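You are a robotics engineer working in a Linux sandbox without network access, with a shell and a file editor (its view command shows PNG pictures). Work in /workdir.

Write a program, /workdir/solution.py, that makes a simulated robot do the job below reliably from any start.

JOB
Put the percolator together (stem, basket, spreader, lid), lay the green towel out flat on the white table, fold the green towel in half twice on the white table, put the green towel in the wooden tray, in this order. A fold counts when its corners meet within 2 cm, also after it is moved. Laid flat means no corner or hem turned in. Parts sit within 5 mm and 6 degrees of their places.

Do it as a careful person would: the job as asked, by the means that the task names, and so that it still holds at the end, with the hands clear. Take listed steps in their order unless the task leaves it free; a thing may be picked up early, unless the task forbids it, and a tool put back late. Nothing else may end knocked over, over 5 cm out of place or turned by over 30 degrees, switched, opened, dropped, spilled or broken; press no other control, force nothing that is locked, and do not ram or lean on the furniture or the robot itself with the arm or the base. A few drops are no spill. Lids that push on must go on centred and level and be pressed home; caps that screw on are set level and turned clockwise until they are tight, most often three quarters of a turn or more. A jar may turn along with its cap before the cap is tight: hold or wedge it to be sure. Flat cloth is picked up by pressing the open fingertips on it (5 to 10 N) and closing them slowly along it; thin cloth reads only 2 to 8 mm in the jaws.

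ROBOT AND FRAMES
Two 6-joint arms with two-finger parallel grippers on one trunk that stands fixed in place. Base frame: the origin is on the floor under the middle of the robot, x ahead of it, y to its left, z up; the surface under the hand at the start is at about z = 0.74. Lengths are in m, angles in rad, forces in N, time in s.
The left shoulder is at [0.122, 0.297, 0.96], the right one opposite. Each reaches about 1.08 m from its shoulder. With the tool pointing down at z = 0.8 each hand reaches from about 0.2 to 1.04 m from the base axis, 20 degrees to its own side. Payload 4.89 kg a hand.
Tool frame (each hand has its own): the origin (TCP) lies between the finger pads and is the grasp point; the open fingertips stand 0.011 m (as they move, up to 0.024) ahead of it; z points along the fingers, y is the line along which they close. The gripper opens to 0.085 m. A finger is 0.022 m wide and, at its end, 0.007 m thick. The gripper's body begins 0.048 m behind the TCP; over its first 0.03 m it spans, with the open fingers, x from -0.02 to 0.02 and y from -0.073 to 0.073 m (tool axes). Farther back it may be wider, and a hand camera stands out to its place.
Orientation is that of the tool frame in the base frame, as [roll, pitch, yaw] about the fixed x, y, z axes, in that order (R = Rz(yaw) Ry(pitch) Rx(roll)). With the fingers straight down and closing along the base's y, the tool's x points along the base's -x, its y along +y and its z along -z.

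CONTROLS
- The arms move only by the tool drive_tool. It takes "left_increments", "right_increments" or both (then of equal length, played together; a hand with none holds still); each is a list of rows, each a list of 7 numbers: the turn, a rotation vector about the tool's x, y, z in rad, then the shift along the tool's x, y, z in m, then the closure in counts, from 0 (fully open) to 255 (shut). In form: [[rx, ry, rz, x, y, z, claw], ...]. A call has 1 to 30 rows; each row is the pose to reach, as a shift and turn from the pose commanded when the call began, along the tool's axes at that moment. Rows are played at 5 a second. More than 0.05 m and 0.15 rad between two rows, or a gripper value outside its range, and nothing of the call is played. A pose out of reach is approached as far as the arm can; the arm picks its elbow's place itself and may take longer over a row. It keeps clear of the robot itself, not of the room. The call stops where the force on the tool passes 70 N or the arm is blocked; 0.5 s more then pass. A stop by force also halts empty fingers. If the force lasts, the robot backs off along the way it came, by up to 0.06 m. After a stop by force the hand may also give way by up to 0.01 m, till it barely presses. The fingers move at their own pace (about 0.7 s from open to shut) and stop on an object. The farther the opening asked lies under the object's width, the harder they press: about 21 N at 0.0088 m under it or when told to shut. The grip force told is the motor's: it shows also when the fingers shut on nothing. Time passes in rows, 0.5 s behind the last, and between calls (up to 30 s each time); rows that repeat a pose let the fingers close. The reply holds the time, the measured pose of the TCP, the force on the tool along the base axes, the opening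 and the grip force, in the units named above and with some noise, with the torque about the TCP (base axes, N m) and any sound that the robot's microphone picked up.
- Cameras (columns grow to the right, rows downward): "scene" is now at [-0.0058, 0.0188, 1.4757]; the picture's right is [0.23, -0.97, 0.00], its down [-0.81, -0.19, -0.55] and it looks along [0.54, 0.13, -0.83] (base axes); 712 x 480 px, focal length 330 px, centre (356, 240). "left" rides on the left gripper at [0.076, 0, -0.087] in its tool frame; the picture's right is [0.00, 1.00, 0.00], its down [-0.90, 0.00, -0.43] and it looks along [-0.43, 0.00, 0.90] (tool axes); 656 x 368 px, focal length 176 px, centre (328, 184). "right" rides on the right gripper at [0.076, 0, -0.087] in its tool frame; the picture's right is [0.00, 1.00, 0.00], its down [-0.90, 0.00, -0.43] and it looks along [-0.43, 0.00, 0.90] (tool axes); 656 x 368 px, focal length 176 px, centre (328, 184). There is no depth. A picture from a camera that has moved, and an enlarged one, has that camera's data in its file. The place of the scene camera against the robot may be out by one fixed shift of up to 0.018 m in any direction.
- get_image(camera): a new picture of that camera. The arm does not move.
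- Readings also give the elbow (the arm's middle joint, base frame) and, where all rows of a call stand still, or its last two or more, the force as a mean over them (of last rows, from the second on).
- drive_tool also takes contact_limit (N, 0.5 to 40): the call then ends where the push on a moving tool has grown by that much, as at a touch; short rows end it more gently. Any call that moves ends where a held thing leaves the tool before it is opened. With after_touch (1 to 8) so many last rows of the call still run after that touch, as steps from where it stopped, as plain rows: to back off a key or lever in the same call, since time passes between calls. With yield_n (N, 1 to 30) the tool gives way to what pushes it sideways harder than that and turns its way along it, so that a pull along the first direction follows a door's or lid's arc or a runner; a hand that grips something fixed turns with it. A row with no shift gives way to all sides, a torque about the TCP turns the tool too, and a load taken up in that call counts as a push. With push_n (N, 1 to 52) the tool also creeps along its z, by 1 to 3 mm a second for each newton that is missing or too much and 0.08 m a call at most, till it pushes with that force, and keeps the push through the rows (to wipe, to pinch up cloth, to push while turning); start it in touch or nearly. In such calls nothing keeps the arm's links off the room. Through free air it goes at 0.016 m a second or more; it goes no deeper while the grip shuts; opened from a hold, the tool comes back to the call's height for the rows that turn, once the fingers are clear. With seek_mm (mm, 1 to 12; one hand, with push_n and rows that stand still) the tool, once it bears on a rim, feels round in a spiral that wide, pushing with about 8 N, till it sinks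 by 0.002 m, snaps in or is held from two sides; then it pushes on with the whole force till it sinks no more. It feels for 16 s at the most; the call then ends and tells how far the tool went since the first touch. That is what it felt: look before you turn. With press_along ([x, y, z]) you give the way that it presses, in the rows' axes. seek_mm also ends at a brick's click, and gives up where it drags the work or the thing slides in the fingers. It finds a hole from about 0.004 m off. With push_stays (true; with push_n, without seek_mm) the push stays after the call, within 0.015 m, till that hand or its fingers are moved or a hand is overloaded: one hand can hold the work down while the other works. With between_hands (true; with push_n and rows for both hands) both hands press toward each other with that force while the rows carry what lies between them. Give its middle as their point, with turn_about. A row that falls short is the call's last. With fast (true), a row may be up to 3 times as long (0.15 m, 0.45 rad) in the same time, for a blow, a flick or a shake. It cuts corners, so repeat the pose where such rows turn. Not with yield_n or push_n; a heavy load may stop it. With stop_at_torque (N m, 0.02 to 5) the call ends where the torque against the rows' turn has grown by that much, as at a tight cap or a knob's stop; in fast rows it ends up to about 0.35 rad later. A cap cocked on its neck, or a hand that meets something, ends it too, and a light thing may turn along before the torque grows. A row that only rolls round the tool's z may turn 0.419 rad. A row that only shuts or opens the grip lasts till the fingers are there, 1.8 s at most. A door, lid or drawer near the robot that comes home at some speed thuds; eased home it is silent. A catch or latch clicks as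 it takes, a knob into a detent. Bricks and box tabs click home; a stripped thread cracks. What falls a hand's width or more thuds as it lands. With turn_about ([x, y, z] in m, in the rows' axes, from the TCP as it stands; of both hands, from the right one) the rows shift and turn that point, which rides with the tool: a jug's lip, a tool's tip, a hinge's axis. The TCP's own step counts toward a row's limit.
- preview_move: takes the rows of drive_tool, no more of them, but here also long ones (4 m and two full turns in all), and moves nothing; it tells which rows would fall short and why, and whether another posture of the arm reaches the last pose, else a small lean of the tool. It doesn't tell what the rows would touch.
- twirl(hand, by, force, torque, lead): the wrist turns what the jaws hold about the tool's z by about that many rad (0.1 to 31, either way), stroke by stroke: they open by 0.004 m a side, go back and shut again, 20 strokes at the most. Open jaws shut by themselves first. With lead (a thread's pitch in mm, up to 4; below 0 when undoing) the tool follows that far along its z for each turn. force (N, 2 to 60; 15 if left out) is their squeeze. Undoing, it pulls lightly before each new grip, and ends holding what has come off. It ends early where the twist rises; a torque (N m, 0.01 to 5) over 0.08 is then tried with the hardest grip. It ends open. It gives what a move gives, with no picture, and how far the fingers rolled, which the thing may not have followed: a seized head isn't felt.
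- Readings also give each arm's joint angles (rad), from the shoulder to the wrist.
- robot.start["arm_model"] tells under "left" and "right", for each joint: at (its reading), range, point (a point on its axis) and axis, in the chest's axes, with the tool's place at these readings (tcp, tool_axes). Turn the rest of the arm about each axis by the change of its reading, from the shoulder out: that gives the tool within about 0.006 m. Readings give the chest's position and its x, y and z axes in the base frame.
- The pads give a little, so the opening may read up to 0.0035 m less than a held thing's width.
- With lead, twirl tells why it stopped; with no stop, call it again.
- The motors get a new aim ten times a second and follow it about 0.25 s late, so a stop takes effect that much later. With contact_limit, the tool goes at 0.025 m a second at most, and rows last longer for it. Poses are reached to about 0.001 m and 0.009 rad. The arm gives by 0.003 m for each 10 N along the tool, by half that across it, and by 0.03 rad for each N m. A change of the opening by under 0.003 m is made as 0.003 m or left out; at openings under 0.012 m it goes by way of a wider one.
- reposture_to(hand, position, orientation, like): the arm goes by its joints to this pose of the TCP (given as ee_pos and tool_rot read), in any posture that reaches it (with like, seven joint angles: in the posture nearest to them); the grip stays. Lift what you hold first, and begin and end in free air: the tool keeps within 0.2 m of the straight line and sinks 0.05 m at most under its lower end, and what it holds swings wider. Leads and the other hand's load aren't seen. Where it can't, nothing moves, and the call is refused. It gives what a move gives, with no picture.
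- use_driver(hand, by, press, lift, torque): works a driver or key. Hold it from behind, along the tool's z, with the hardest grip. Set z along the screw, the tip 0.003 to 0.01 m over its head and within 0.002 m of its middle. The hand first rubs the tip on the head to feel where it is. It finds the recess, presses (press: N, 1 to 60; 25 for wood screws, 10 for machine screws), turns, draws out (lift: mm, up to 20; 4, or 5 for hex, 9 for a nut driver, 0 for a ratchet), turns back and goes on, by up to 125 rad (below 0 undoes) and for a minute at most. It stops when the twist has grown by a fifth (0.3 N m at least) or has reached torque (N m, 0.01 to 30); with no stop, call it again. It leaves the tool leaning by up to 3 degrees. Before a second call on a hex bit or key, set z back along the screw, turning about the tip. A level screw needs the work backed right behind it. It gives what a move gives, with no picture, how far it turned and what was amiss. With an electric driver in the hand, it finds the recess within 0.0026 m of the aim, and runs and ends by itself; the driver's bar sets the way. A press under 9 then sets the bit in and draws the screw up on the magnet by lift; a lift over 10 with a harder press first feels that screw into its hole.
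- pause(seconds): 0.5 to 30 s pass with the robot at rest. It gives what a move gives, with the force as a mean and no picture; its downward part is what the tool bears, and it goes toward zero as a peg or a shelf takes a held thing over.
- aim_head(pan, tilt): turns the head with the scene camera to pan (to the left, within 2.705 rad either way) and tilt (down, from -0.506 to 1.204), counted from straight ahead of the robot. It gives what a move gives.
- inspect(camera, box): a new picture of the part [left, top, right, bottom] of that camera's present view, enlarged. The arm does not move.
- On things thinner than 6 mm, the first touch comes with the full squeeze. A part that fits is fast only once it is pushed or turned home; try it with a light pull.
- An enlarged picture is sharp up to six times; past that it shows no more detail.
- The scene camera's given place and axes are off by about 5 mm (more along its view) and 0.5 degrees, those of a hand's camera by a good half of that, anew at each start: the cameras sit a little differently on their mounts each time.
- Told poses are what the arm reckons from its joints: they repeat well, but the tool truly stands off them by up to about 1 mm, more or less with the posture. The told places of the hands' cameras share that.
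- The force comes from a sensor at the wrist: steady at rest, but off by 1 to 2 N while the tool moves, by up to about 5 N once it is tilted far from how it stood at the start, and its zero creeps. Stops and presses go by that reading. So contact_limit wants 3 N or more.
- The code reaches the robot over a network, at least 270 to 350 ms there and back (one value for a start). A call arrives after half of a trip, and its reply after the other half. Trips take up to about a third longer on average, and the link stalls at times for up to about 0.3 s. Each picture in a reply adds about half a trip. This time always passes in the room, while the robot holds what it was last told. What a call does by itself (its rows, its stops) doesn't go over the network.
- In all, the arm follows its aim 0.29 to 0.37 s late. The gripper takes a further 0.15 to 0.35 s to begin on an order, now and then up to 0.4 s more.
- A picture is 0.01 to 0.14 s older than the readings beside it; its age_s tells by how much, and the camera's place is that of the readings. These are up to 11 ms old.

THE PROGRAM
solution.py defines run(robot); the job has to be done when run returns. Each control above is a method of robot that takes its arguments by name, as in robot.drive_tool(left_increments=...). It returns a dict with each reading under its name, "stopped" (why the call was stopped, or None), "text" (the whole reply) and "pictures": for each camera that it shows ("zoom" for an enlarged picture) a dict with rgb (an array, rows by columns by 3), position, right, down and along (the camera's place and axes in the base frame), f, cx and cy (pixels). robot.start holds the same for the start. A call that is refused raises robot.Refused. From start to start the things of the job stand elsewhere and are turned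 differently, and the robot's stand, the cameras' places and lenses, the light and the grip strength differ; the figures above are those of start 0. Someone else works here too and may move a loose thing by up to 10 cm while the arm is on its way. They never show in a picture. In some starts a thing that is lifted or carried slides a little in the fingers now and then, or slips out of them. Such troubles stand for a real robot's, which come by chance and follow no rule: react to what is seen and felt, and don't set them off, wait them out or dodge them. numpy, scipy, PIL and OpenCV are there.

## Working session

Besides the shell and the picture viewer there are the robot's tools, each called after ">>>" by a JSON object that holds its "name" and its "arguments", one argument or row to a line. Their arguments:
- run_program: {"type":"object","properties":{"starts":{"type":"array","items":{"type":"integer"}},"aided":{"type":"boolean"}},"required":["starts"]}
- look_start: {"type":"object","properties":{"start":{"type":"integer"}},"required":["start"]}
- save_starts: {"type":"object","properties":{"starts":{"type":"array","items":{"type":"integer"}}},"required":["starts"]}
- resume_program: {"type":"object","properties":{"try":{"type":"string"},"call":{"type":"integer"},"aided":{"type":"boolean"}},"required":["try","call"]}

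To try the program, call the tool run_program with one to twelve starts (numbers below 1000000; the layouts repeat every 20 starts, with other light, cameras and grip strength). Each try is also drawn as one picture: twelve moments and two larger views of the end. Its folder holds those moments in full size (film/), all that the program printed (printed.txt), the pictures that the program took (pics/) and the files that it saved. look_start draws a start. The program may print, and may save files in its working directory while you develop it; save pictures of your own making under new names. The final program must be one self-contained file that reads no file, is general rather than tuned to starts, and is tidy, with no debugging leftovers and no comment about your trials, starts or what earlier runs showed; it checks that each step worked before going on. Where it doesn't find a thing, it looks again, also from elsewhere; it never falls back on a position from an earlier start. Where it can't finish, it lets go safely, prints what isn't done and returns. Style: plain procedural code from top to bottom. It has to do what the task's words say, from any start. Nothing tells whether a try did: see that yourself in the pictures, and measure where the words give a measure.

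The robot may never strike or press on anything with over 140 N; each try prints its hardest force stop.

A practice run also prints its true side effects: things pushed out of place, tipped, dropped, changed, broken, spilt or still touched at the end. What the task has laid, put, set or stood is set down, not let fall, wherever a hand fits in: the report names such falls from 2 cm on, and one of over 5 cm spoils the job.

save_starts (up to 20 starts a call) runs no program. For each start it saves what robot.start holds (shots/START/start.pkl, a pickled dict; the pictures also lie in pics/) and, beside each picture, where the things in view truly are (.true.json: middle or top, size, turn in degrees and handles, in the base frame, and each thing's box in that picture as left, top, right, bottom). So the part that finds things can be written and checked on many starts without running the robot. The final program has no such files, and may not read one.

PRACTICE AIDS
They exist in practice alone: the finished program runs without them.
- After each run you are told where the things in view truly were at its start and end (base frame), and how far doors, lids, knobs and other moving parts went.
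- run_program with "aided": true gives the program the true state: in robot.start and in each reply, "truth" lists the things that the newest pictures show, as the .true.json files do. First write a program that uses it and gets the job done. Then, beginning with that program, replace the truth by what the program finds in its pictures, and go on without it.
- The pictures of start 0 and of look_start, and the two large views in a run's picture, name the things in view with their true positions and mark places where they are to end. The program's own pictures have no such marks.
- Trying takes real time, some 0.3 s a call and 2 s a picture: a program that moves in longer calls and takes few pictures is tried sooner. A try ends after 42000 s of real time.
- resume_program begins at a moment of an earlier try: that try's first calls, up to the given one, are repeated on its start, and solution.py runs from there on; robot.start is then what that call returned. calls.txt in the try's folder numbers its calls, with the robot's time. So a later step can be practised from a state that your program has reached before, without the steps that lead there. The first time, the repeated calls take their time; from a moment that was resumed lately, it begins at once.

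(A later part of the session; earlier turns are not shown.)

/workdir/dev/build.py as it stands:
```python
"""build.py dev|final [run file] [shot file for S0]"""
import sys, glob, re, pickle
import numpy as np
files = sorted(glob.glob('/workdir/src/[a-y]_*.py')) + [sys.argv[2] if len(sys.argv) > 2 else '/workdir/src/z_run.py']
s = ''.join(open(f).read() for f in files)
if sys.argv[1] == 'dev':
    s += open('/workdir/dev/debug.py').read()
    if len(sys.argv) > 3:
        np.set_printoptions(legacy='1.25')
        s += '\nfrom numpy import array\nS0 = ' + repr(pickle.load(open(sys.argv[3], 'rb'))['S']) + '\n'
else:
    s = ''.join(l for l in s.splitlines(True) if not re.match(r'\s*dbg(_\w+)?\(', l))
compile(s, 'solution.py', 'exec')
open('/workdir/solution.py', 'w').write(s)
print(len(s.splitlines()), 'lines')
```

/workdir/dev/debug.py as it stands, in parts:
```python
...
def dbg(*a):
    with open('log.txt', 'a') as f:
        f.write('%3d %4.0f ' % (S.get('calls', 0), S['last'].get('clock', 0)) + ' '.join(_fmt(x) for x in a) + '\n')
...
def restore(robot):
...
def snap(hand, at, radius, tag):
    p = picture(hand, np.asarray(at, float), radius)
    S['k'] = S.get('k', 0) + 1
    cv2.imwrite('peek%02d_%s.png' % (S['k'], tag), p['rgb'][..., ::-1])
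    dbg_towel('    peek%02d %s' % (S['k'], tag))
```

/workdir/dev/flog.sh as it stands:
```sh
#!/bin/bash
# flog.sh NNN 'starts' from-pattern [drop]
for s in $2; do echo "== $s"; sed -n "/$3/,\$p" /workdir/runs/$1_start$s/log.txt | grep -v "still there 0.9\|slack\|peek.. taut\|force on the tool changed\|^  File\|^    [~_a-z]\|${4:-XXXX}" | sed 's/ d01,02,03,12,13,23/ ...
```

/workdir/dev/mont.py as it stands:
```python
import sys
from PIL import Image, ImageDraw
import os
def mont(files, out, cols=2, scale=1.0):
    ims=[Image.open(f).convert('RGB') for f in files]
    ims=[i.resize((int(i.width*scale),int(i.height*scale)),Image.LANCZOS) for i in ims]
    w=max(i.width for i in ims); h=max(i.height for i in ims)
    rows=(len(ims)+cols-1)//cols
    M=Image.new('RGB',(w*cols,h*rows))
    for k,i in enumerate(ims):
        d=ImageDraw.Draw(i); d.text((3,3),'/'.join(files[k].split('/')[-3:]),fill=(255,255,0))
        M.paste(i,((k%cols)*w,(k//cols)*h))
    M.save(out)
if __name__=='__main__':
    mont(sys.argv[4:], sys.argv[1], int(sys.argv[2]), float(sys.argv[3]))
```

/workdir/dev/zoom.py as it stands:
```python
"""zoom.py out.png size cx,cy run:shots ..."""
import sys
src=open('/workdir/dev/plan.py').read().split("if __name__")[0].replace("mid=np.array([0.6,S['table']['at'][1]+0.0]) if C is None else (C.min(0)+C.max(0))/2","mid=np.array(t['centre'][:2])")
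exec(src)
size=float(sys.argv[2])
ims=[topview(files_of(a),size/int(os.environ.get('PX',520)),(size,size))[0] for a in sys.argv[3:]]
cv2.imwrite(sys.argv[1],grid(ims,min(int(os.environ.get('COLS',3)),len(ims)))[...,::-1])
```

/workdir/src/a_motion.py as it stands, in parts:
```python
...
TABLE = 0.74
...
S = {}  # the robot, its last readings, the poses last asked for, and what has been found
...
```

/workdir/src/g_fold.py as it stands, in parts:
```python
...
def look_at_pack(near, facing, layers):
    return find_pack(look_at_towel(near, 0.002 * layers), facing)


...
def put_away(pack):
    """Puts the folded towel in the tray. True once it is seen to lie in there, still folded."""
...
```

```bash
cd /workdir; cat src/g_fold.py; cat dev/r7.py dev/r6.py dev/debug.py dev/l.sh
```

```text
# ---------------------------------------------------------------- folding the towel
# A pack is the rectangle that the folded towel covers. Its spine is the newest fold, and runs along its longer side.

HALVED, QUARTERED = np.array([0.297, 0.224]), np.array([0.224, 0.148])


def find_pack(cloth, facing):
    """The pack whose spine faces about this way. Its 'corners' run counter-clockwise, the spine's ends first; 'most' is the most that it measures."""
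    middle, sides, angle = cv2.minAreaRect(cloth['points'].astype(np.float32))
    turn = facing + QUARTER + wrap(2 * (math.radians(angle) + QUARTER * (sides[0] > sides[1]) - facing)) / 2
    local, corners = (cloth['points'] - middle) @ np.array([heading(turn), perp(heading(turn))]).T, []
    for signs in CORNERS:
        a, b = (local * signs).T
        corners.append(placed(signs * [a[b > b.max() - 0.06].max(), b[a > a.max() - 0.06].max()], np.array([*middle, turn])))
    sides = np.roll(corners, -1, 0) - corners
    lengths = np.linalg.norm(sides, axis=1).reshape(2, 2)
    dbg_pack(corners, lengths, cloth['spread'])
    return {'at': np.mean(corners, 0), 'turn': bearing(sides[0] - sides[2]), 'size': lengths.mean(0), 'most': lengths.max(0), 'corners': np.array(corners), 'cloth': cloth}


def look_at_pack(near, facing, layers):
    return find_pack(look_at_towel(near, 0.002 * layers), facing)


def is_folded(pack, size):
    """Whether the layers lie on each other: then they cover a rectangle of this size, and no more."""
    return np.all(pack['most'] < size + [0.014, 0.012]) and np.all(pack['size'] > size - 0.02) and pack['cloth']['spread'] * LONG * SHORT > 0.8 * np.prod(pack['size'])


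def fold_arc(starts, ends):
    """The poses that carry a held edge from these points over to those."""
    u = unit(sum(ends.values()) - sum(starts.values()))
    return [{h: easy_edge_pose(h, starts[h] + s * (ends[h] - starts[h]), 0.014 + height * apart(ends[h], starts[h]), u, lean) for h in HANDS}
            for s, height, lean in ((0, 0.02, 0.25), (0.19, 0.21, 0.25), (0.425, 0.43, 0.15), (0.555, 0.455, 0.1), (0.76, 0.3, 0), (0.92, 0.12, -0.15), (1, 0, -0.25))]


def first_fold(cloth, sheet):
    """Draws the flat towel nearer by its near hem and lays that on the far one, looking at it on the way. True if the hem got there."""
    corners, u = sheet['rim'][:, 0], heading(sheet['turn'])
    if not take_hem(cloth, corners):
        return False
    starts, far = {h: tip(h)[:2] - DRAG * u for h in HANDS}, sheet['rim'][1, 10] - DRAG * u
    if not (follow(fold_arc(starts, {h: xy + 0.39 * u for h, xy in starts.items()})[:3], step=0.02, hold=2) and has_cloth(*HANDS)):
        return False
    cloth = dye_map([picture(h, np.append(far - 0.07 * u + SIDE[h] * 0.09 * perp(u), TABLE), 0.15) for h in HANDS])
    far, u, along, fit = find_far_end(cloth, sheet['model'], far, sheet['turn'])
    to_far = {h: (far - xy) @ perp(along) / (u @ perp(along)) for h, xy in starts.items()}
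    dbg('  far end #%d' % S['n'], far, bearing(u), bearing(along) - QUARTER, fit, to_far, [(xy - far) @ perp(u) for xy in starts.values()])
    dbg_towel('    truth')
    ends = {h: xy + (2 * to_far[h] - LONG + 0.001) * u for h, xy in starts.items()}
    if not (fit > 0.6 and follow(fold_arc(starts, ends)[3:], step=0.02, hold=1) and has_cloth(*HANDS)):
        return False
    dbg_snap('right', 'down')
    let_slip(u)
    return True


def spine_closing(q, width):
    """The poses and openings by which a leaning hand scoops up a spine."""
    return [(shifted(jaws_over(q, w), -0.7 * w * unit(q[4:])), w) for w in (*np.arange(width, 0.0149, -0.007), 0, 0)]


def take_spine(hand, q, width):
    """Feels for the table in front of a spine, and scoops the spine up. True if it is held."""
    closing = spine_closing(q, width)
    before = closing[0][0]
    move({hand: shifted(before, 0.008 * UP)}, width=width, step=0.03)
    move({hand: shifted(before, -0.004 * UP)}, step=0.002, contact_limit=3)
    dbg('  touched', here(hand)[2] - before[2], S['last'][hand + '_force'])
    play({hand: [(shifted(q, (here(hand)[2] - before[2] + 0.001) * UP), w) for q, w in closing]})
    dbg_pinched([hand])
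    return has_cloth(hand)


def turning_over(corners):
    """The poses of the second fold. The right hand takes the spine's near end, and the left one traces both layers of the near edge
    from there to the corner. Then both turn the near half over onto the far one."""
    near_end, far_end, far, near = corners
    u, v, far_v = unit(far + far_end - near - near_end), unit(near - near_end), unit(far - far_end)
    way = bearing(u)
    grip = pointing(near_end + 0.013 * u + 0.018 * v, 0.006, way, 0.8 * perp(u))
    grip[3] += np.pi * (way < arm_points('right', grip)[4])
    along = tracing('left', near_end + 0.018 * v, near - near_end - 0.043 * v, -perp(v), shifted(grip, -0.006 * v), (0.03, 0.033, 0.028, 0.083))
    ends = {'left': far - 0.024 * u - 0.025 * far_v, 'right': far_end - 0.013 * u + 0.012 * far_v}
    over = [{'left': pointing(ends['left'] - to_go * u, height, way - QUARTER, (0.82 - 1.2 * t) * u),
             'right': pointing(ends['right'] - 1.08 * to_go * u, 1.07 * height, grip[3] - np.pi * t, 0.8 * perp(u))}
            for t, to_go, height in ((0.2, 0.2, 0.064), (0.42, 0.142, 0.12), (0.55, 0.11, 0.13), (0.75, 0.06, 0.088), (0.92, 0.02, 0.043), (1, 0.002, 0.015))]
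    return grip, along, over


def room_to_turn_over(corners):
    grip, along, over = turning_over(corners)
    off = {h: shifted(q, [*(-0.04 * unit(q[4:])), 0.015]) for h, q in over[-1].items()}
    return min(room('right', spine_closing(grip, 0.036)[0][0]), room_for(along[::3]), margin(over[2]), margin(off), room_round(corners))


def turning_spot():
    """The place and turn of the halved towel that leave the arms most room for the second fold."""
    spots = np.mgrid[0.58:0.71:0.02, -0.06:0.07:0.02, 0:0.6:np.pi / 12].reshape(3, -1).T + [0, S['middle'][1], 0]
    return max(spots, key=lambda spot: room_to_turn_over(placed(CORNERS * HALVED / 2, spot)))


def turn_over(grip, along, over):
    """Plays the second fold, and lets go. True if the near half was carried all the way over."""
    if not take_spine('right', grip, 0.036):
        slip_off('right')
        return False
    turned = trace('left', along) and follow(over, step=0.02, hold=1)
    dbg_snap('left', 'down')
    if not turned:
        move({h: shifted(here(h), min(0, TABLE + 0.02 - tip(h)[2]) * UP) for h in HANDS}, step=0.02)
    for h in HANDS:
        slip_off(h)
    return turned


def second_fold(pack):
    """Turns the near half of the halved towel over onto the far one. Gives the new pack, or None."""
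    for _ in range(5):
        grip, along, over = turning_over(pack['corners'])
        dbg('TURN OVER', room_to_turn_over(pack['corners']), pack['at'], pack['turn'])
        if room_to_turn_over(pack['corners']) < 0.008:
            spot = turning_spot()
            pack = shift(pack, spot[:2], pack['turn'] + wrap(spot[2] - pack['turn']), 0.03) or pack
        elif (bring({'left': waiting('left', along), 'right': shifted(spine_closing(grip, 0.036)[0][0], 0.09 * UP)})
              and still_there('right', pack['cloth'], pack['corners'][0]) and turn_over(grip, along, over)):
            pack = look_at_pack(pack['at'], pack['turn'] + np.pi, 4)
            return pack if is_folded(pack, QUARTERED) else None
        pack = look_at_pack(pack['at'], pack['turn'] - QUARTER, 2)
        if not is_folded(pack, HALVED):
            break
    return None


# ---------------------------------------------------------------- putting the towel in the tray

def look_at_tray():
    """Finds the tray anew, and gives the dye map of what lies in and round it."""
    for z in (1.06, 1.2):
        park('left')
        bring({'right': camera_over('right', S['tray']['at'] - [0.03, 0], z, 0, room_beside)})
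        pic = picture('right', np.append(S['tray']['at'], TABLE), z - 0.82)
        maps = mosaic([pic], S['tray']['at'], (0.7, 0.7), 0.003, TRAY_RIM)
        tray = find_rectangle(maps, TRAY_SIZE, S['tray']['turn'] + np.radians(np.arange(-30, 31, 2)), maps['tint'] < -0.1)
        dbg('  tray', tray['score'], tray['at'] - S['tray']['at'], tray['turn'] - S['tray']['turn'])
        if tray['score'] > 0.4:
            S['tray'] = tray
            return dye_map([pic], TABLE + 0.012)
    raise Unfinished('the tray was not found again')


def swivel(pack, to, turn):
    """Slides and turns the folded towel under the right hand's open fingers."""
    stops = between(np.array([[*pack['at'], pack['turn']], [*to, pack['turn'] + turn]]))
    paths = [[pose(stop[:2], TABLE + fingertips(0.085) + 0.005, stop[2] + yaw) for stop in stops] for yaw in QUARTER * np.arange(-7, 8, 2)]
    park('left')
    push_along([{'right': q} for q in max(paths, key=lambda path: min(room('right', q) for q in path))], 0.085)


def carrying(spine, way, inward):
    """For a folded towel whose spine has its middle here and faces this way: the left hand's pose for pinching the closed corner, the
    steps by which the right one then takes the spine, and its poses for drawing the towel over the tray's long rim."""
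    n, along = -heading(way), -perp(heading(way))
    first = pointing(spine - 0.082 * along + 0.01 * n, 0.012, way, -0.4 * n)
    steps = tracing('right', spine - 0.072 * along, 0.08 * along, n, shifted(first, 0.01 * along), (0.022, 0.002, 0.014, 0.055))
    spine, entry = spine + 0.021 * n + 0.008 * along, S['tray']['at'] - 0.19 * heading(inward)
    stops = [(spine + 0.1 * (entry - spine), 0.022, way), (entry, 0.04, inward)]
    stops += [(S['tray']['at'] - s * heading(inward), height, inward) for s, height in ((0.16, 0.055), (0.1, 0.06), (0.05, 0.052), (0.0, 0.036), (-0.06, 0.032))]
    return first, steps, [edge_pose(1, xy, height, -heading(w)) for xy, height, w in stops]


def room_to_carry(spine, way, inward):
    first, steps, keys = carrying(spine, way, inward)
    corners = placed(CORNERS * QUARTERED / 2, np.array([*(spine - QUARTERED[1] / 2 * heading(way)), way + QUARTER]))
    return min(room('left', first), room_for(steps[::3]), room_round(corners))


def carry_to_tray(pack, inward):
    """Takes the folded towel by its spine and draws it into the tray. True if it was laid down in there."""
    first, steps, keys = carrying(pack['corners'][:2].mean(0), inward + wrap(pack['turn'] - QUARTER - inward), inward)
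    if not (bring({'left': shifted(first, 0.08 * UP), 'right': shifted(steps[0]['right'][0], 0.05 * UP)}) and still_there('left', pack['cloth'], first[:2])):
        return False
    pinch({'left': first}, 0.04, 7, TABLE + 0.008)
    dbg_snap('right', 'pinched')
    held = has_cloth('left') and trace('right', steps)
    move({'left': shifted(first, 0.003 * UP)})
    move({'left': here('left')}, width=0.045, hold=1)
    move({'left': shifted(here('left'), [0, 0.08, 0.12])})
    dbg_snap('right', 'shut')
    arrived = held and move({'right': keys}, step=0.02, turn=0.1) and has_cloth('right')
    dbg_snap('right', 'in')
    slip_off('right')
    return arrived


def put_away(pack):
    """Puts the folded towel in the tray. True once it is seen to lie in there, still folded."""
    look_at_tray()
    for _ in range(5):
        inward = wrap(2 * S['tray']['turn']) / 2 - QUARTER
        entry = S['tray']['at'] - 0.19 * heading(inward)
        way = max(inward + np.arange(-0.6, 0.61, 0.1), key=lambda w: min(0.03, room_to_carry(entry - 0.09 * heading(w), w, inward)) - 0.02 * abs(w - inward))
        spot, turn = entry - 0.164 * heading(way), wrap(way + QUARTER - pack['turn'])
        dbg('CARRY', spot, way, inward, room_to_carry(entry - 0.09 * heading(way), way, inward))
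        if abs(turn) > 0.15 or apart(spot, pack['at']) > 0.025:
            swivel(pack, spot, turn)
        elif carry_to_tray(pack, inward):
            cloth = look_at_tray()
            return len(cloth['points']) > 500 and is_folded(find_pack(cloth, inward), QUARTERED) and inset(S['tray'], cloth['points']).min() > 0.005
        pack = look_at_pack(spot, way, 4)
        if not is_folded(pack, QUARTERED):
            break
    return False


def fetch_from_tray():
    """Takes the towel out of the tray, if it lies in there, and draws it out on the table."""
    points = look_at_tray()['points']
    points = points[inset(S['tray'], points) > 0.05]
    if len(points) > 300:
        q = pose(points[np.linalg.norm(points - points.mean(0), axis=1).argmin()], TABLE + 0.12)
        if bring({'right': q}):
            pinch({'right': q}, 0.045, 7, TABLE + 0.02)
            trail_out('right', bearing(S['middle'] - q[:2]))
            put_down()


def run(robot):
    restore(robot)
    pack = second_fold(look_at_pack(np.array([0.66, 0]), -QUARTER, 2))
    dbg_scene('quartered')
    dbg('AWAY', pack and put_away(pack))
    snap('right', [*S['tray']['at'], TABLE], 0.16, 'end')


def run(robot):
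    restore(robot)
    sheet = fit_sheet(look_at_towel(S['middle']))
    slide(sheet, [[*S['spot'], 0]], 0.045)
    cloth = look_at_towel(S['spot'])
    sheet = fit_sheet(cloth)
    dbg('FOLD', S['spot'], room_at_hem(sheet['rim'][:, 0]))
    assert first_fold(cloth, sheet)
    pack = look_at_pack(sheet['at'], np.pi, 2)
    dbg_scene('halved')
    second_fold(pack)
    dbg_scene('quartered')

import pickle, time, traceback
np.set_printoptions(precision=4, suppress=True, linewidth=200, legacy='1.25')
_T0 = time.time()
NAMES = {'pot': 'percolator pot', 'stem': 'pump stem', 'basket': 'coffee basket', 'spreader': 'spreader disc', 'lid': 'percolator lid'}
def _fmt(a):
    if isinstance(a, (float, np.floating)): return '%.3f' % a
    if isinstance(a, (tuple, list)): return '(' + ' '.join(_fmt(x) for x in a) + ')'
    return str(a)
def dbg(*a):
    with open('log.txt', 'a') as f:
        f.write('%3d %4.0f ' % (S.get('calls', 0), S['last'].get('clock', 0)) + ' '.join(_fmt(x) for x in a) + '\n')
def truth():
    return S.get('truth', {})
def dbg_picture(pic):
    S['n'] = S.get('n', 0) + 1
    pickle.dump({'pic': pic, 'truth': truth(), 'asked': dict(S['asked']), 'call': S.get('calls', 0), 'S': {k: S[k] for k in ('table', 'board', 'tray', 'mount', 'pot') if k in S}}, open('shot%03d.pkl' % S['n'], 'wb'))
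def dbg_part(tag, name, place, share):
    t = truth().get(NAMES[name])
    e = ''
    if t:
        e = 'err %s tilt %.1f/%d' % (np.round(1000 * (point_on(place, PARTS[name]['top'] / 2) - t['centre'] + ([0.0105, 0, 0] if name == 'pot' else 0)), 1), math.degrees(math.atan(np.hypot(*place[3:5]))), t['tilt'])
    dbg(tag, name, '#%d' % S['n'], place[:5], share, e)
def dbg_furniture():
    S.setdefault('furn', {}).update({k: v for k, v in truth().items() if k in FURN.values()})
    dbg('furniture', *[(k, S[k]['score'], S[k]['at'], S[k]['turn'], 'err', np.round(1000 * (S[k]['at'] - S['furn'][n].get('top', S['furn'][n].get('centre'))[:2])) if n in S['furn'] else '?') for k, n in FURN.items()])
def dbg_scene(tag):
    if not S.get('peek', True): return
    r = S['robot'].inspect(camera='scene', box=[200, 40, 620, 323])
    S['k'] = S.get('k', 0) + 1
    cv2.imwrite('peek%02d_%s.png' % (S['k'], tag), r['pictures']['zoom']['rgb'][..., ::-1])
    dbg_towel('    peek%02d %s' % (S['k'], tag))
def dbg_towel(tag):
    t = truth().get('green towel')
    if t:
        C = np.array(t['own_corners'])
        dbg(tag, str(np.round(C * 1000).astype(int).tolist()).replace(' ', ''), 'open', t['lies_open'], 'top', t['top_z'], 'd01,02,03,12,13,23', [int(1000 * apart(C[i], C[j])) for i in range(4) for j in range(i + 1, 4)])
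def dbg_corners(cloth, corners):
    t = truth().get('green towel')
    C = np.array(t['own_corners'])[:, :2] if t else np.zeros((1, 2))
    dbg('  corners #%d' % S['n'], *['%.2f k%d c%d:%d' % (c['score'], c.get('kind', 9), np.linalg.norm(C - c['at'], axis=1).argmin(), 1000 * np.linalg.norm(C - c['at'], axis=1).min()) for c in corners[:6]])
    dbg_towel('    truth')
def dbg_sheet(rim, tips, hems, short):
    t = truth().get('green towel')
    C = np.array(t['own_corners']) if t else np.zeros((4, 3))
    d = np.linalg.norm(rim[:, :1] - C[None, :, :2], axis=2)
    dbg('  sheet', ' '.join('c%d:%2d z%2d b%.2f h%.2f s%2d |' % (d[i].argmin(), 1000 * d[i].min(), 1000 * C[d[i].argmin(), 2] - 740, tips[i, 0], hems[i].max(), 1000 * short[i]) for i in range(4)), t and t['lies_open'], t and t['top_z'])
def dbg_pack(corners, lengths, spread):
    dbg('  pack #%d' % S['n'], np.round(lengths.T.ravel() * 1000), 'fill', spread * LONG * SHORT / np.prod(lengths.mean(0)))
    dbg_towel('    truth')
def dbg_snap(hand, tag):
    snap(hand, tip(hand), 0.09, tag)
def dbg_pinched(hands):
    dbg('  pinched', *[(h, here(h)[:4], '%.4f' % opening(h), '%.0f' % S['last'][h + '_grip_force']) for h in hands])
    if S.get('more'):
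        picture('left', tip('left'), 0.05); dbg_towel('   ')
FURN = {'table': 'white table', 'board': 'draining board', 'tray': 'linen tray'}
class _Spy:
    def __init__(self, robot):
        self._r = robot; self.start = robot.start; self.Refused = robot.Refused
    def __getattr__(self, k):
        f = getattr(self._r, k)
        def g(**kw):
            r = f(**kw)
            S['calls'] = S.get('calls', 0) + 1
            t = r.get('truth')
            if t and r.get('pictures'):
                S['truth'] = {o['name']: o for o in (t['things'] if isinstance(t, dict) else t)}
            return r
        return g
def _safe(f):
    def g(*a, **k):
        try: return f(*a, **k)
        except Exception: dbg('DBG FAILED', traceback.format_exc()[-200:])
    return g
for _k in [k for k in globals() if k.startswith('dbg_')]: globals()[_k] = _safe(globals()[_k])
_run = run
def run(robot):
    try:
        _run(_Spy(robot))
    except Exception:
        dbg(" | ".join(traceback.format_exc().strip().split("\n")[-4:]))
        print(traceback.format_exc()[-150:])
    dbg('real time %.0f' % (time.time() - _T0))
def restore(robot):
    S.update(robot=robot, lens={}, mount={h: np.zeros(6) for h in HANDS})
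    S['last'] = robot.pause(seconds=0.5)
    S['asked'] = {h: measured(h) for h in HANDS}
    S['width'] = {h: opening(h) if opening(h) > 0.012 else 0.0 for h in HANDS}
    for h in HANDS:
        pic, q = robot.get_image(camera=h)['pictures'][h], measured(h)
        R = axes(q)
        S['lens'][h] = dict(pic, position=R.T @ (pic['position'] - q[:3]), **{k: R.T @ pic[k] for k in ('right', 'down', 'along')})
    S.update(S0); S['assembled'] = True
    find_work_place()
def true_corners():
    return np.array(truth()['green towel']['own_corners'])
def snap(hand, at, radius, tag):
    p = picture(hand, np.asarray(at, float), radius)
    S['k'] = S.get('k', 0) + 1
    cv2.imwrite('peek%02d_%s.png' % (S['k'], tag), p['rgb'][..., ::-1])
    dbg_towel('    peek%02d %s' % (S['k'], tag))
#!/bin/bash
# l.sh [cols scale]: log and peeks of the newest run
d=$(ls -d /workdir/runs/* | tail -1); echo $d
sed 's/ d01,02,03,12,13,23//; s/^ *//; s/  */ /g' $d/log.txt | grep -v "${DROP:-still there}" | cut -c1-170
ls $d/peek* >/dev/null 2>&1 && python3 /workdir/dev/mont.py /workdir/tmp/a.png ${1:-3} ${2:-0.55} $d/peek*
```

```bash
cd /workdir; cat src/d_cloth_seeing.py; cat > dev/r8.py <<'E'


def run(robot):
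    restore(robot)
    dbg('AWAY', put_away(look_at_pack(np.array([0.56, -0.07]), -1.857, 4)))
    snap('right', [*S['tray']['at'], TABLE], 0.16, 'end')
E
python3 dev/build.py dev dev/r8.py runs/047_start31/shot027.pkl
```

```text
# ---------------------------------------------------------------- seeing the towel
# The towel is checked. Along two of its hems runs the edge of a green stripe; the other two are white.

LONG, SHORT, PERIOD, STRIPE = 0.459, 0.301, 0.04, 0.017
GREEN_HEM, WHITE_HEM = -0.003, 0.02  # from such a hem to the middle of the nearest stripe
CELL = 0.002


def clear_of_things(xy):
    """How far points lie inside the bare part of the table."""
    return np.minimum(inset(S['table'], xy), -np.maximum(inset(S['board'], xy), inset(S['tray'], xy)))


def dye_map(pics, z=TABLE + 0.002):
    """A map of the towel's dye, each cell from the camera most nearly over it: 0 for white, 0.6 in a stripe, 1 where stripes cross."""
    dye, slant = 0.0, np.inf
    for pic in pics:
        rgb, seen, xy = plan_view(pic, S['table']['at'], TABLE_SIZE, CELL, z)
        seen &= inset(S['board'], xy) < -0.008
        r, g, b = np.log(rgb + 6).transpose(2, 0, 1)
        hue = 1.6 * g - r - 0.6 * b
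        hue = np.maximum(seen * (hue - np.median(hue[seen] if seen.any() else hue)), -0.03).astype(np.float32)
        ground = cv2.blur(cv2.morphologyEx(cv2.blur(hue, (5, 5)), cv2.MORPH_OPEN, np.ones((27, 27))), (15, 15))
        here_slant = np.where(seen, np.linalg.norm(xy - pic['position'][:2], axis=2), np.inf)
        dye, slant = np.where(here_slant < slant, hue - ground, dye), np.minimum(here_slant, slant)
    full = max(0.4, np.percentile(dye[dye > 0.1], 90)) if np.any(dye > 0.1) else 1.0
    dye = np.interp(dye / full, [0.06, 0.18, 0.35, 0.85], [0, 0.6, 0.7, 1]).astype(np.float32)
    _, patch = cv2.connectedComponents(cv2.dilate((dye > 0.4).astype(np.uint8), np.ones((11, 11))))
    crossings = np.bincount(patch[dye > 0.9], minlength=patch.max() + 1)
    dye *= crossings[patch] > max(30, 0.1 * crossings.max())
    covered = cv2.morphologyEx((dye > 0.35).astype(np.uint8), cv2.MORPH_CLOSE, cv2.getStructuringElement(cv2.MORPH_ELLIPSE, (19, 19)))
    return {'dye': dye, 'known': np.isfinite(slant), 'xy': xy, 'points': xy[dye > 0.45], 'spread': covered.sum() * CELL ** 2 / (LONG * SHORT)}


def dye_at(cloth, xy, layer='dye'):
    return sample(np.asarray(cloth[layer], np.float32), ((xy - cloth['xy'][0, 0]) / CELL + 0.5)[..., ::-1])


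def weave(a, b, firsts):
    """The dye at distances a and b inside two hems."""
    sa, sb = [np.clip((STRIPE / 2 - np.abs((t - first + PERIOD / 2) % PERIOD - PERIOD / 2)) / 0.004 + 0.5, 0, 1) for t, first in zip((a, b), firsts)]
    return (np.clip(np.minimum(a, b) / 0.004 + 0.5, 0, 1) * (0.6 * (sa + sb) - 0.2 * sa * sb)).astype(np.float32)


def find_corners(cloth, least=0.55):
    """Corners that lie open on the table, best first. Seen from a corner, the cloth lies left of its first hem."""
    points = cloth['points']
    if len(points) < 20:
        return []
    t = np.arange(-14, 29) * CELL
    a, b = np.meshgrid(t, t, indexing='ij')
    weight = (np.exp(-(a * a + b * b) / (2 * 0.03 ** 2)) * np.where(np.minimum(a, b) < 0, 2, 1)).astype(np.float32)
    models = [weave(a, b, (i, j)) for i in (GREEN_HEM, WHITE_HEM) for j in (GREEN_HEM, WHITE_HEM)]
    rough = []
    for turn in np.radians(np.arange(0, 360, 6)):
        U = np.array([heading(turn), perp(heading(turn))])
        spans = [np.arange(along.min() - 0.06, along.max() + 0.07, CELL) for along in (points @ U.T).T]
        grid = np.dstack(np.meshgrid(*spans, indexing='ij')) @ U
        dye = dye_at(cloth, grid)
        power = cv2.matchTemplate(dye * dye, weight, cv2.TM_CCORR)
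        for kind, model in enumerate(models):
            score = (2 * cv2.matchTemplate(dye, weight * model, cv2.TM_CCORR) - power) / (weight * model ** 2).sum()
            rows, cols = np.nonzero((score == cv2.dilate(score, np.ones((15, 15)))) & (score > 0.25))
            rough += [(score[r, c], kind, grid[r + 14, c + 14], turn) for r, c in zip(rows, cols)]
    tried, found = [], []
    for rigid, kind, at, turn in sorted(rough, key=lambda r: -r[0]):
        if len(tried) < 30 and all(k != kind or apart(at, p) > 0.012 for k, p in tried):
            tried.append((kind, at))
            scale = np.sqrt(weight / (weight * models[kind] ** 2).sum())

            def misses(x):
                u, v = x[4] * heading(x[2]), x[5] * heading(x[3])
                gaps = scale * (dye_at(cloth, at + 0.03 * x[:2] + a[..., None] * u + b[..., None] * v) - models[kind])
                return np.append(gaps, 0.35 * np.array([x[3] - x[2] - QUARTER, x[4] - 1, x[5] - 1, 2 * max(0, x[4] - 1), 2 * max(0, x[5] - 1)]))
            best = least_squares(lambda x: misses(x + [-1, -1, turn - 1, turn + QUARTER - 1, 0, 0]), np.ones(6), diff_step=0.02, max_nfev=12)
            x = best.x + [-1, -1, turn - 1, turn + QUARTER - 1, 0, 0]
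            found.append({'at': at + 0.03 * x[:2], 'hems': [heading(x[2]), heading(x[3])], 'score': 0.6 * (1 - 2 * best.cost) + 0.4 * rigid, 'fit': rigid, 'kind': kind})
    corners = []
    for corner in sorted(found, key=lambda c: -c['score']):
        seen = dye_at(cloth, corner['at'] + 0.015 * np.mgrid[-1:2, -1:2].T, 'known').mean() > 0.85
        if seen and corner['score'] > least and all(apart(corner['at'], c['at']) > 0.035 for c in corners):
            corners.append(corner)
    return corners


def far_tip(cloth, origin):
    """The cloth's farthest end from a point, told like a corner; for where no corner lies open."""
    points = cloth['points']
    end = points[np.linalg.norm(points - origin, axis=1).argmax()]
    inward = bearing(points[np.linalg.norm(points - end, axis=1) < 0.06].mean(0) - end)
    return {'at': end, 'hems': [heading(inward - 0.4), heading(inward + 0.4)], 'score': 0.5}


def open_hems(corners):
    """The pairs of corners with a whole hem between them, each with that hem's length."""
    pairs = [(a, b, b['at'] - a['at']) for a in corners for b in corners]
    return [(a, b, size) for a, b, d in pairs for size in (LONG, SHORT)
            if -0.045 < np.linalg.norm(d) - size < 0.015 and min(a['hems'][0] @ unit(d), -b['hems'][1] @ unit(d)) > 0.92]


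def soft(image, width):
    return cv2.GaussianBlur(np.asarray(image, np.float32), (0, 0), width / CELL)


def fit_sheet(cloth):
    """Lays the whole towel's weave onto the map. Gives its rectangle, with its 'rim' (the hems, counter-clockwise from the near
    right corner, as twenty points each from the corner on) and the 'flaws' at these points: over 1 where something is turned in."""
    a, b = np.meshgrid(*[np.arange(-0.02, size + 0.021, CELL) for size in (LONG, SHORT)], indexing='ij')
    within = np.clip(np.minimum(LONG - a, SHORT - b) / 0.004 + 0.5, 0, 1).astype(np.float32)
    middle, _, rough = cv2.minAreaRect(cloth['points'].astype(np.float32))
    wide = np.dstack(np.meshgrid(*[np.arange(-0.08, size + 0.081, CELL) - size / 2 for size in (LONG, SHORT)], indexing='ij'))
    models, best = [within * weave(a, b, (i, j)) for i in (GREEN_HEM, LONG - GREEN_HEM) for j in (GREEN_HEM, SHORT - GREEN_HEM)], (-1,)
    for turn in wrap(2 * np.radians(rough + np.add.outer([0, 90], np.arange(-12, 13, 2)))).ravel() / 2:
        U = np.array([heading(turn), perp(heading(turn))])
        grid = middle + 0.985 * wide @ U
        for model in models:
            _, score, _, (col, row) = cv2.minMaxLoc(cv2.matchTemplate(dye_at(cloth, grid), model, cv2.TM_CCOEFF_NORMED))
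            best = max(best, (score, model, U, grid[row:row + a.shape[0], col:col + a.shape[1]]), key=lambda t: t[0])
    _, model, U, place = best
    slopes = np.gradient(soft(model, 0.004), CELL)
    for width in np.geomspace(0.07, 0.018, 16):
        gap = soft(model - dye_at(cloth, place), 0.004)
        place = place + np.dstack([soft(g * gap, width) / (soft(g * g, width) + 60) for g in slopes]) @ U
    dye = dye_at(cloth, place)
    found = np.minimum(cv2.dilate(dye, np.ones((3, 3))), model)
    ends = np.array([[0, 0], [LONG, 0], [LONG, SHORT], [0, SHORT]])
    rim = ends[:, None] + np.linspace(0, 1, 21)[:-1, None] * (np.roll(ends, -1, 0) - ends)[:, None]
    cells = ((rim + 0.02) / CELL + 0.5)[..., ::-1]
    tips, hems = [sample(1 - (soft(found, width) + 0.005) / (soft(model, width) + 0.005), cells) for width in (0.006, 0.011)]
    rim = sample(place.astype(np.float32), cells)
    short = np.array([LONG, SHORT] * 2) - np.linalg.norm(np.roll(rim[:, 0], -1, 0) - rim[:, 0], axis=1)
    flaws = np.maximum(hems / 0.55, np.maximum(short, np.roll(short, 1))[:, None] / 0.025 * (np.arange(20) == 0))
    flaws[:, 0] = np.maximum(flaws[:, 0], tips[:, 0] / 0.42)
    dbg_sheet(rim, tips, hems, short)
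    return {'at': rim[::2, 10].mean(0), 'turn': bearing(rim[2, 10] - rim[0, 10]) - QUARTER, 'size': np.array([LONG, SHORT]), 'rim': rim, 'flaws': flaws, 'model': model}


def find_far_end(cloth, model, at, turn):
    """Finds the far third of the flat towel, whose far hem's middle should lie near a point. Gives that middle, the ways along the towel
    and along the hem, and how well it fits."""
    model = model[-95:]
    local = np.dstack(np.meshgrid(np.arange(-0.02, LONG + 0.021, CELL)[-95:] - LONG, np.arange(-0.02, SHORT + 0.021, CELL) - SHORT / 2, indexing='ij'))
    wide, best = np.pad(local, ((25, 25), (25, 25), (0, 0)), 'reflect', reflect_type='odd'), (-1,)
    for t in turn + np.radians(np.arange(-10, 11, 2)):
        U = 0.985 * np.array([heading(t), perp(heading(t))])
        _, score, _, (col, row) = cv2.minMaxLoc(cv2.matchTemplate(dye_at(cloth, at + wide @ U), model, cv2.TM_CCOEFF_NORMED))
        best = max(best, (score, at + (np.array([row, col]) - 25) * CELL @ U, U), key=lambda b: b[0])
    _, at, U = best

    def changed(x):
        return at + 0.05 * (x[:2] - 1), U + 0.4 * (x[2:].reshape(2, 2) - 1)

    def misses(x):
        middle, ways = changed(x)
        return soft((dye_at(cloth, middle + local @ ways) - model) * dye_at(cloth, at + local @ U, 'known'), 0.003).ravel()
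    at, U = changed(least_squares(misses, np.ones(6), diff_step=0.01, max_nfev=15).x)
    return at, unit(U[0]), unit(U[1]), np.corrcoef(dye_at(cloth, at + local @ U).ravel(), model.ravel())[0, 1]
1946 lines
```

>>> {"name": "resume_program", "arguments": {
  "try": "089_start31",
  "call": 229,
  "aided": true
}}

```text
start 31: the program ran to its end; ended at 627 s after 41 calls; force stops 0; side effects: none; picture: runs/090_start31/film.png
truly, at the start (base frame, m): pump stem middle [0.588, 0.564, 0.811], turned 146.0 degrees; coffee basket middle [0.442, 0.565, 0.769], turned -5.0 degrees; spreader disc middle [0.322, 0.584, 0.755], turned 170.0 degrees; percolator lid middle [0.329, 0.338, 0.767], turned 93.0 degrees; green towel middle [0.491, 0.155, 0.757], its own corners [[0.467, 0.282, 0.741], [0.403, 0.184, 0.741], [0.571, 0.094, 0.741], [0.537, 0.273, 0.741]], 31% lying open; white table top [0.625, 0.045, 0.74], turned -90.0 degrees; linen tray top [0.472, -0.373, 0.745], turned -104.0 degrees; percolator pot middle [0.495, 0.385, 0.814], turned -90.0 degrees; draining board middle [0.425, 0.445, 0.744], turned -90.0 degrees
truly, at the end (base frame, m): pump stem middle [0.588, 0.564, 0.811], turned 146.0 degrees; coffee basket middle [0.442, 0.565, 0.769], turned -5.0 degrees; spreader disc middle [0.322, 0.584, 0.755], turned 170.0 degrees; percolator lid middle [0.329, 0.338, 0.767], turned 93.0 degrees; green towel middle [0.476, -0.394, 0.749], its own corners [[0.385, -0.309, 0.746], [0.379, -0.305, 0.747], [0.377, -0.305, 0.748], [0.38, -0.316, 0.759]], 26% lying open; white table top [0.625, 0.045, 0.74], turned -90.0 degrees; linen tray top [0.472, -0.373, 0.745], turned -104.0 degrees; percolator pot middle [0.495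, 0.385, 0.814], turned -90.0 degrees; draining board middle [0.425, 0.445, 0.744], turned -90.0 degrees; wooden tray middle [0.472, -0.373, 0.754], turned -104.0 degrees
```

```bash
cd /workdir; dev/l.sh 3 0.6
```

```text
/workdir/runs/090_start31
6 539 pack #2 [227. 230. 148. 148.] fill 0.958
6 539 truth [[472,24,741],[467,29,742],[465,29,743],[466,20,753]] open 0.270 top 0.755 (7 8 13 2 14 13)
9 549 tray 0.947 [ 0.003 -0.003] 0.000
9 549 CARRY [ 0.5661 -0.0316] -1.833 -1.833 0.030
19 569 pack #5 [227. 230. 148. 149.] fill 0.957
19 569 truth [[481,63,741],[475,68,742],[474,68,743],[475,58,753]] open 0.270 top 0.755 (7 8 14 1 14 14)
19 569 CARRY [ 0.5661 -0.0316] -1.833 -1.833 0.030
25 592 pinched (left [ 0.6322 -0.1123 0.7705 -1.8307] 0.0084 13)
26 592 peek01 pinched [[482,49,741],[476,53,742],[474,53,743],[476,42,753]] open 0.250 top 0.765 (7 9 15 2 15 15)
28 600 pinched (left [ 0.622 -0.1049 0.7824 -1.8307] 0.0021 26) (right [ 0.5406 -0.0996 0.7659 -0.2599] 0.0044 26)
29 600 peek02 traced [[480,48,741],[474,53,742],[473,53,743],[475,42,753]] open 0.240 top 0.776 (7 8 14 1 15 15)
33 607 peek03 shut [[479,46,741],[473,51,742],[472,51,743],[474,41,753]] open 0.240 top 0.772 (7 8 13 1 14 14)
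35 613 peek04 in [[385,-309,746],[379,-305,747],[378,-306,748],[380,-317,758]] open 0.240 top 0.793 (7 7 15 1 16 15)
40 625 tray 0.708 [0. 0.] 0.000
40 625 pack #11 [221. 225. 146. 148.] fill 0.956
40 625 truth [[385,-309,746],[379,-305,747],[377,-305,748],[380,-316,759]] open 0.260 top 0.763 (7 9 15 2 16 15)
40 625 AWAY True
41 625 peek05 end [[385,-309,746],[379,-305,747],[377,-305,748],[380,-316,759]] open 0.260 top 0.763 (7 9 15 2 16 15)
41 625 real time 744
```

View /workdir/tmp/a.png

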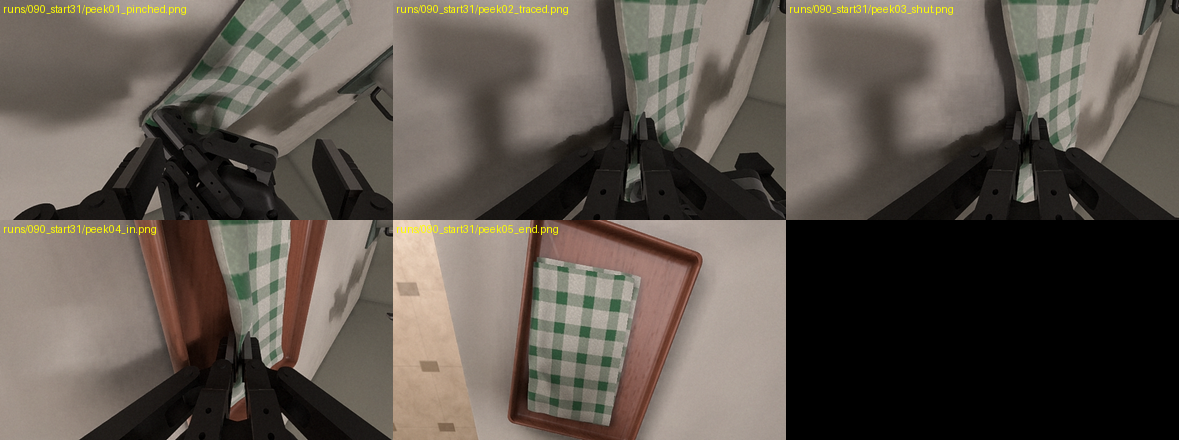

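```bash
cd /workdir; grep -h "real time\|DONE lid\|LOOK [01] " runs/080_*/log.txt | cut -c1-80; grep -n "TABLE_SIZE\b.*=\|TRAY_SIZE.*=\|TRAY_RIM.*=" src/*.py | head; cat dev/fake.py dev/why.py dev/looks.sh; sed -n 1,200p src/b_seeing.py | grep -n "^def " ; sed -n '/^def camera_over/,/^def [a-z_]*(.*/p' src/b_seeing.py; sed -n '/^def picture/,/^def plan/p' src/b_seeing.py | head -40
```

```text
116  235 DONE lid
119  242 LOOK 0 #39 spread 0.282
173  393 LOOK 1 #43 spread 0.783
511 1288 real time 4125
120  234 DONE lid
123  241 LOOK 0 #41 spread 0.287
177  382 LOOK 1 #45 spread 0.766
451 1084 LOOK 0 #90 spread 0.345
506 1228 LOOK 1 #94 spread 0.815
828 2088 real time 5695
116  227 DONE lid
119  234 LOOK 0 #39 spread 0.282
173  365 LOOK 1 #43 spread 0.812
351  799 LOOK 0 #79 spread 0.474
405  937 LOOK 1 #83 spread 0.805
519 1212 LOOK 0 #109 spread 0.460
573 1356 LOOK 1 #113 spread 0.740
714 1697 LOOK 0 #143 spread 0.474
768 1835 LOOK 1 #147 spread 0.446
1201 2947 real time 8461
116  237 DONE lid
119  244 LOOK 0 #39 spread 0.281
174  393 LOOK 1 #43 spread 0.852
261  617 real time 1723
171  324 DONE lid
174  331 LOOK 0 #61 spread 0.284
231  491 LOOK 1 #65 spread 0.806
426  963 LOOK 0 #114 spread 0.244
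489 1132 LOOK 1 #118 spread 0.231
876 2142 real time 6810
142  265 DONE lid
145  272 LOOK 0 #48 spread 0.284
201  410 LOOK 1 #52 spread 0.831
287  623 real time 1603
120  251 DONE lid
123  257 LOOK 0 #41 spread 0.280
177  396 LOOK 1 #45 spread 0.837
307  702 LOOK 0 #84 spread 0.234
361  846 LOOK 1 #88 spread 0.778
410  973 LOOK 0 #99 spread 0.503
430 1018 LOOK 1 #101 spread 0.500
593 1463 LOOK 0 #122 spread 0.486
655 1624 LOOK 1 #126 spread 0.711
846 2128 real time 6326
172  320 DONE lid
175  327 LOOK 0 #59 spread 0.284
229  464 LOOK 1 #63 spread 0.810
438  960 LOOK 0 #114 spread 0.238
493 1099 LOOK 1 #118 spread 0.808
622 1420 real time 4028
src/a_motion.py:127:    tray = (np.hypot(np.minimum(inset(S['tray'], centres[:, :2]), 0), np.maximum(centres[:, 2] - TRAY_RIM, 0)) - radii)[radii >= 0.02].min()
src/b_seeing.py:222:TABLE_SIZE, BOARD_SIZE, TRAY_SIZE = (0.82, 1.27), (0.35, 0.25), (0.3, 0.225)
src/b_seeing.py:223:BOARD, TRAY_RIM = TABLE + 0.009, TABLE + 0.028
"""a robot that just goes where it is told, for planning tests"""
exec(open('/workdir/dev/test_plan.py').read().split("if __name__")[0])
LOG={'least':1,'rows':0}
def play(paths, **o):
    n=max(len(p) for p in paths.values()); LOG['rows']+=n
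    for i in range(n):
        for h,p in paths.items(): S['asked'][h]=p[min(i,len(p)-1)][0].copy(); S['width'][h]=p[min(i,len(p)-1)][1]
        m=margin(dict(S['asked']))
        if m<LOG['least']: LOG['least']=m; LOG['at']=({h:S['asked'][h].round(2) for h in HANDS},[f.name for f in traceback.extract_stack()[-5:-2]])
    return True
def dbg_scene(t): pass
def fake(s):
    c=setup(s); S['width']={h:0.085 for h in HANDS}; LOG.update(least=1,rows=0); find_work_place()
    S['asked']={h: camera_over(h, S['middle'] + [0.03, SIDE[h] * 0.12], 1.1, SIDE[h] * QUARTER) for h in HANDS}
import inspect as _i,re as _re
_src=open('/workdir/src/a_motion.py').read(); _src=_src[_src.index('def room('):_src.index('def off_pot')]
exec(_src.replace('def room','def _terms').replace('return min(','return ('))
def why(h,q):
    t=_terms(h,q); k=int(np.argmin(t)); return '%s%.0f'%(['wall','table','tray','pot','chest','near','reach','roll'][k],1000*t[k])
#!/bin/bash
# looks.sh size px run_start:n,n,n ...
size=$1; px=$2; shift; shift; args=""
for a in "$@"; do r=${a%%:*}; for n in $(echo ${a##*:} | tr , ' '); do args="$args $r:$((n-1))+$n"; done; done
PX=$px python3 /workdir/dev/zoom.py /workdir/tmp/a.png $size $args
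3:def project(pic, points):
9:def remounted(pic, mount):
16:def picture(hand, centre=None, radius=0.0):
34:def camera_over(hand, xy, z, yaw, free=room):
39:def sample(image, uv):
44:def open_view(pic, uv):
52:def plan_view(pic, middle, size, cell, z, turn=0.0):
61:def mosaic(pics, middle, size, cell, z):
85:def circles(*rings):
95:def rectangle(size):
102:def axes_at(place):
108:def shape_scores(maps, shape, turn=0.0):
119:def find_rectangle(maps, size, turns, filled=None):
132:def outline(pic, shape, place):
138:def nearest_edges(slopes, uv, normals, reach):
151:def fit_shape(shape, pic, slopes, place, slack):
168:def edges_of(pic):
176:def find_shape(shape, pic, guesses, span, slack):
193:def calibrate(hand, shape, place, radius, views, prepare=dict):
def camera_over(hand, xy, z, yaw, free=room):
    """The pose that puts the hand's camera over a point, or as near to that as the arm has room for."""
    return within_reach(hand, pose(np.asarray(xy) + 0.076 * heading(yaw), z, yaw), free)


def sample(image, uv):
def picture(hand, centre=None, radius=0.0):
    """A picture from a hand's camera: whole, or enlarged to what lies within radius of a point."""
    if centre is None:
        pic = S['robot'].get_image(camera=hand)['pictures'][hand]
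    else:
        q, lens = measured(hand), S['lens'][hand]
        R, size = axes(q), np.array(lens['rgb'].shape[1::-1], float)
        camera = dict(lens, position=q[:3] + R @ lens['position'], **{k: R @ lens[k] for k in ('right', 'down', 'along')})
        uv = project(camera, [centre + radius * np.append(heading(a), 0) for a in np.arange(12) * np.pi / 6])
        low, high = np.clip([uv.min(0), uv.max(0)], 0, size)
        half = size / 2 * np.clip(((high - low) / size).max(), 1 / 5, 0.99)
        middle = np.clip((low + high) / 2, half, size - half)
        pic = S['robot'].inspect(camera=hand, box=[int(v) for v in (*(middle - half), *(middle + half))])['pictures']['zoom']
    pic = remounted(dict(pic, position=np.asarray(pic['position'])), S['mount'][hand])
    dbg_picture(pic)
    return pic


def camera_over(hand, xy, z, yaw, free=room):
    """The pose that puts the hand's camera over a point, or as near to that as the arm has room for."""
    return within_reach(hand, pose(np.asarray(xy) + 0.076 * heading(yaw), z, yaw), free)


def sample(image, uv):
    uv = np.asarray(uv - 0.5, np.float32)
    return cv2.remap(image, uv[..., 0], uv[..., 1], cv2.INTER_LINEAR)


def open_view(pic, uv):
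    """Which of these points lie in the picture and clear of the hand's own open fingers."""
    h, w = pic['rgb'].shape[:2]
    side, down = np.abs(uv[..., 0] - pic['cx']) / pic['f'], (uv[..., 1] - pic['cy']) / pic['f']
    hand = (down > 0.1) & (side < 0.55 + 1.25 * (down - 0.1)) & ((side > 0.27) | (down > 0.53))
    return (uv[..., 0] > 1) & (uv[..., 0] < w - 1) & (uv[..., 1] > 1) & (uv[..., 1] < h - 1) & ~hand


def plan_view(pic, middle, size, cell, z, turn=0.0):
```

```bash
cd /workdir; args=""; for s in 60 61 62 63 64 65 66 67; do n=$(grep "LOOK 1 " runs/080_start$s/log.txt | head -1 | sed 's/.*#\([0-9]*\).*/\1/'); args="$args 080_$s:$n"; done; COLS=4 dev/looks.sh 0.62 400 $args; W=150 dev/flog.sh 080 '60' 'DONE lid' 'truth' | head -32
```

```text
== 60
116 235 DONE lid
119 242 LOOK 0 #39 spread 0.282
119 242 sheet c2:150 z 1 b0.54 h0.98 s98 | c3:95 z 1 b0.95 h0.98 s91 | c0:70 z 1 b0.97 h0.98 s91 | c1:212 z 1 b0.95 h0.98 s101 | 0.310 0.806
119 242 corners #39 0.87 k3 c2:75 0.85 k2 c3:2 0.82 k1 c0:12 0.73 k2 c1:61
119 242 by hem 0 0 0
125 266 pinched (right 0.0029 15)
126 268 pinched (right 0.0029 14)
126 268 lay 0.138 end [ 0.875 -0.2 ] way -1.047 margin 0.028
128 275 peek01 hanging [[512,394,837],[551,289,996],[588,388,1181],[599,432,954]] open 0.100 top 1.273 (194 352 150 213 156 231)
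131 285 peek02 laid [[714,166,757],[730,-63,741],[861,-129,741],[782,33,762]] open 0.350 top 0.778 (230 329 149 146 111 181)
133 291 corners #40 0.60 k0 c0:2 0.50 k9 c0:3
138 310 pinched (left 0.0029 17)
139 311 pinched (left 0.0024 15)
142 320 taut 0.435 (1.400 -3.000 -0.200) (-1.000 1.800 -0.100) 0.0024 0.0029
143 320 lay 0.153 end [0.4 0.1] way 3.403 margin 0.033
145 325 peek05 hanging [[683,406,1002],[747,101,783],[830,1,928],[767,238,823]] open 0.140 top 1.034 (380 437 259 194 144 266)
147 332 peek06 laid [[337,323,741],[547,43,741],[493,-116,784],[583,188,745]] open 0.520 top 0.784 (350 467 280 173 149 319)
152 340 corners #41 0.95 k2 c3:1 0.85 k3 c1:74 0.73 k3 c1:65 0.50 k9 c3:2
157 357 pinched (right 0.0029 15)
158 358 pinched (right 0.0029 16)
161 365 taut 0.258 (-0.300 -1.000 -0.100) (-0.500 0.500 -0.200) 0.0024 0.0029
162 365 lay 0.165 end [0.425 0.12 ] way 3.142 margin 0.028
164 373 peek09 hanging [[958,243,1156],[974,276,825],[998,9,780],[984,-16,1162]] open 0.080 top 1.197 (333 444 260 271 446 383)
167 382 peek10 laid [[411,238,746],[784,280,741],[820,-11,741],[431,-19,743]] open 0.790 top 0.765 (375 478 257 293 462 389)
173 393 LOOK 1 #43 spread 0.783
173 393 sheet c3: 6 z 6 b0.07 h0.31 s72 | c2: 5 z 1 b0.83 h0.57 s20 | c1: 7 z 1 b0.64 h0.98 s69 | c0:53 z 1 b0.95 h0.98 s84 | 0.830 0.768
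173 393 slide -0.100 [0.5948 0.112 0.1506] (0.550 0.163 0.000) (0.367 0.163 0.000) (0.550 0.163 0.000) hands [0.6188 0.2091 0.7653 0.0753] [0.5709 0.0
183 419 LOOK 2 #45 spread 0.771
183 419 sheet c1:58 z 1 b0.97 h0.98 s61 | c0: 6 z 2 b0.62 h0.36 s28 | c3:11 z 1 b0.10 h0.15 s46 | c2: 2 z 1 b0.87 h0.98 s63 | 0.820 0.771
183 419 corners #45 0.95 k3 c2:0 0.92 k1 c3:1 0.91 k0 c0:0 0.68 k0 c1:1
183 419 by hem 0.868 0.301 -3.129
```

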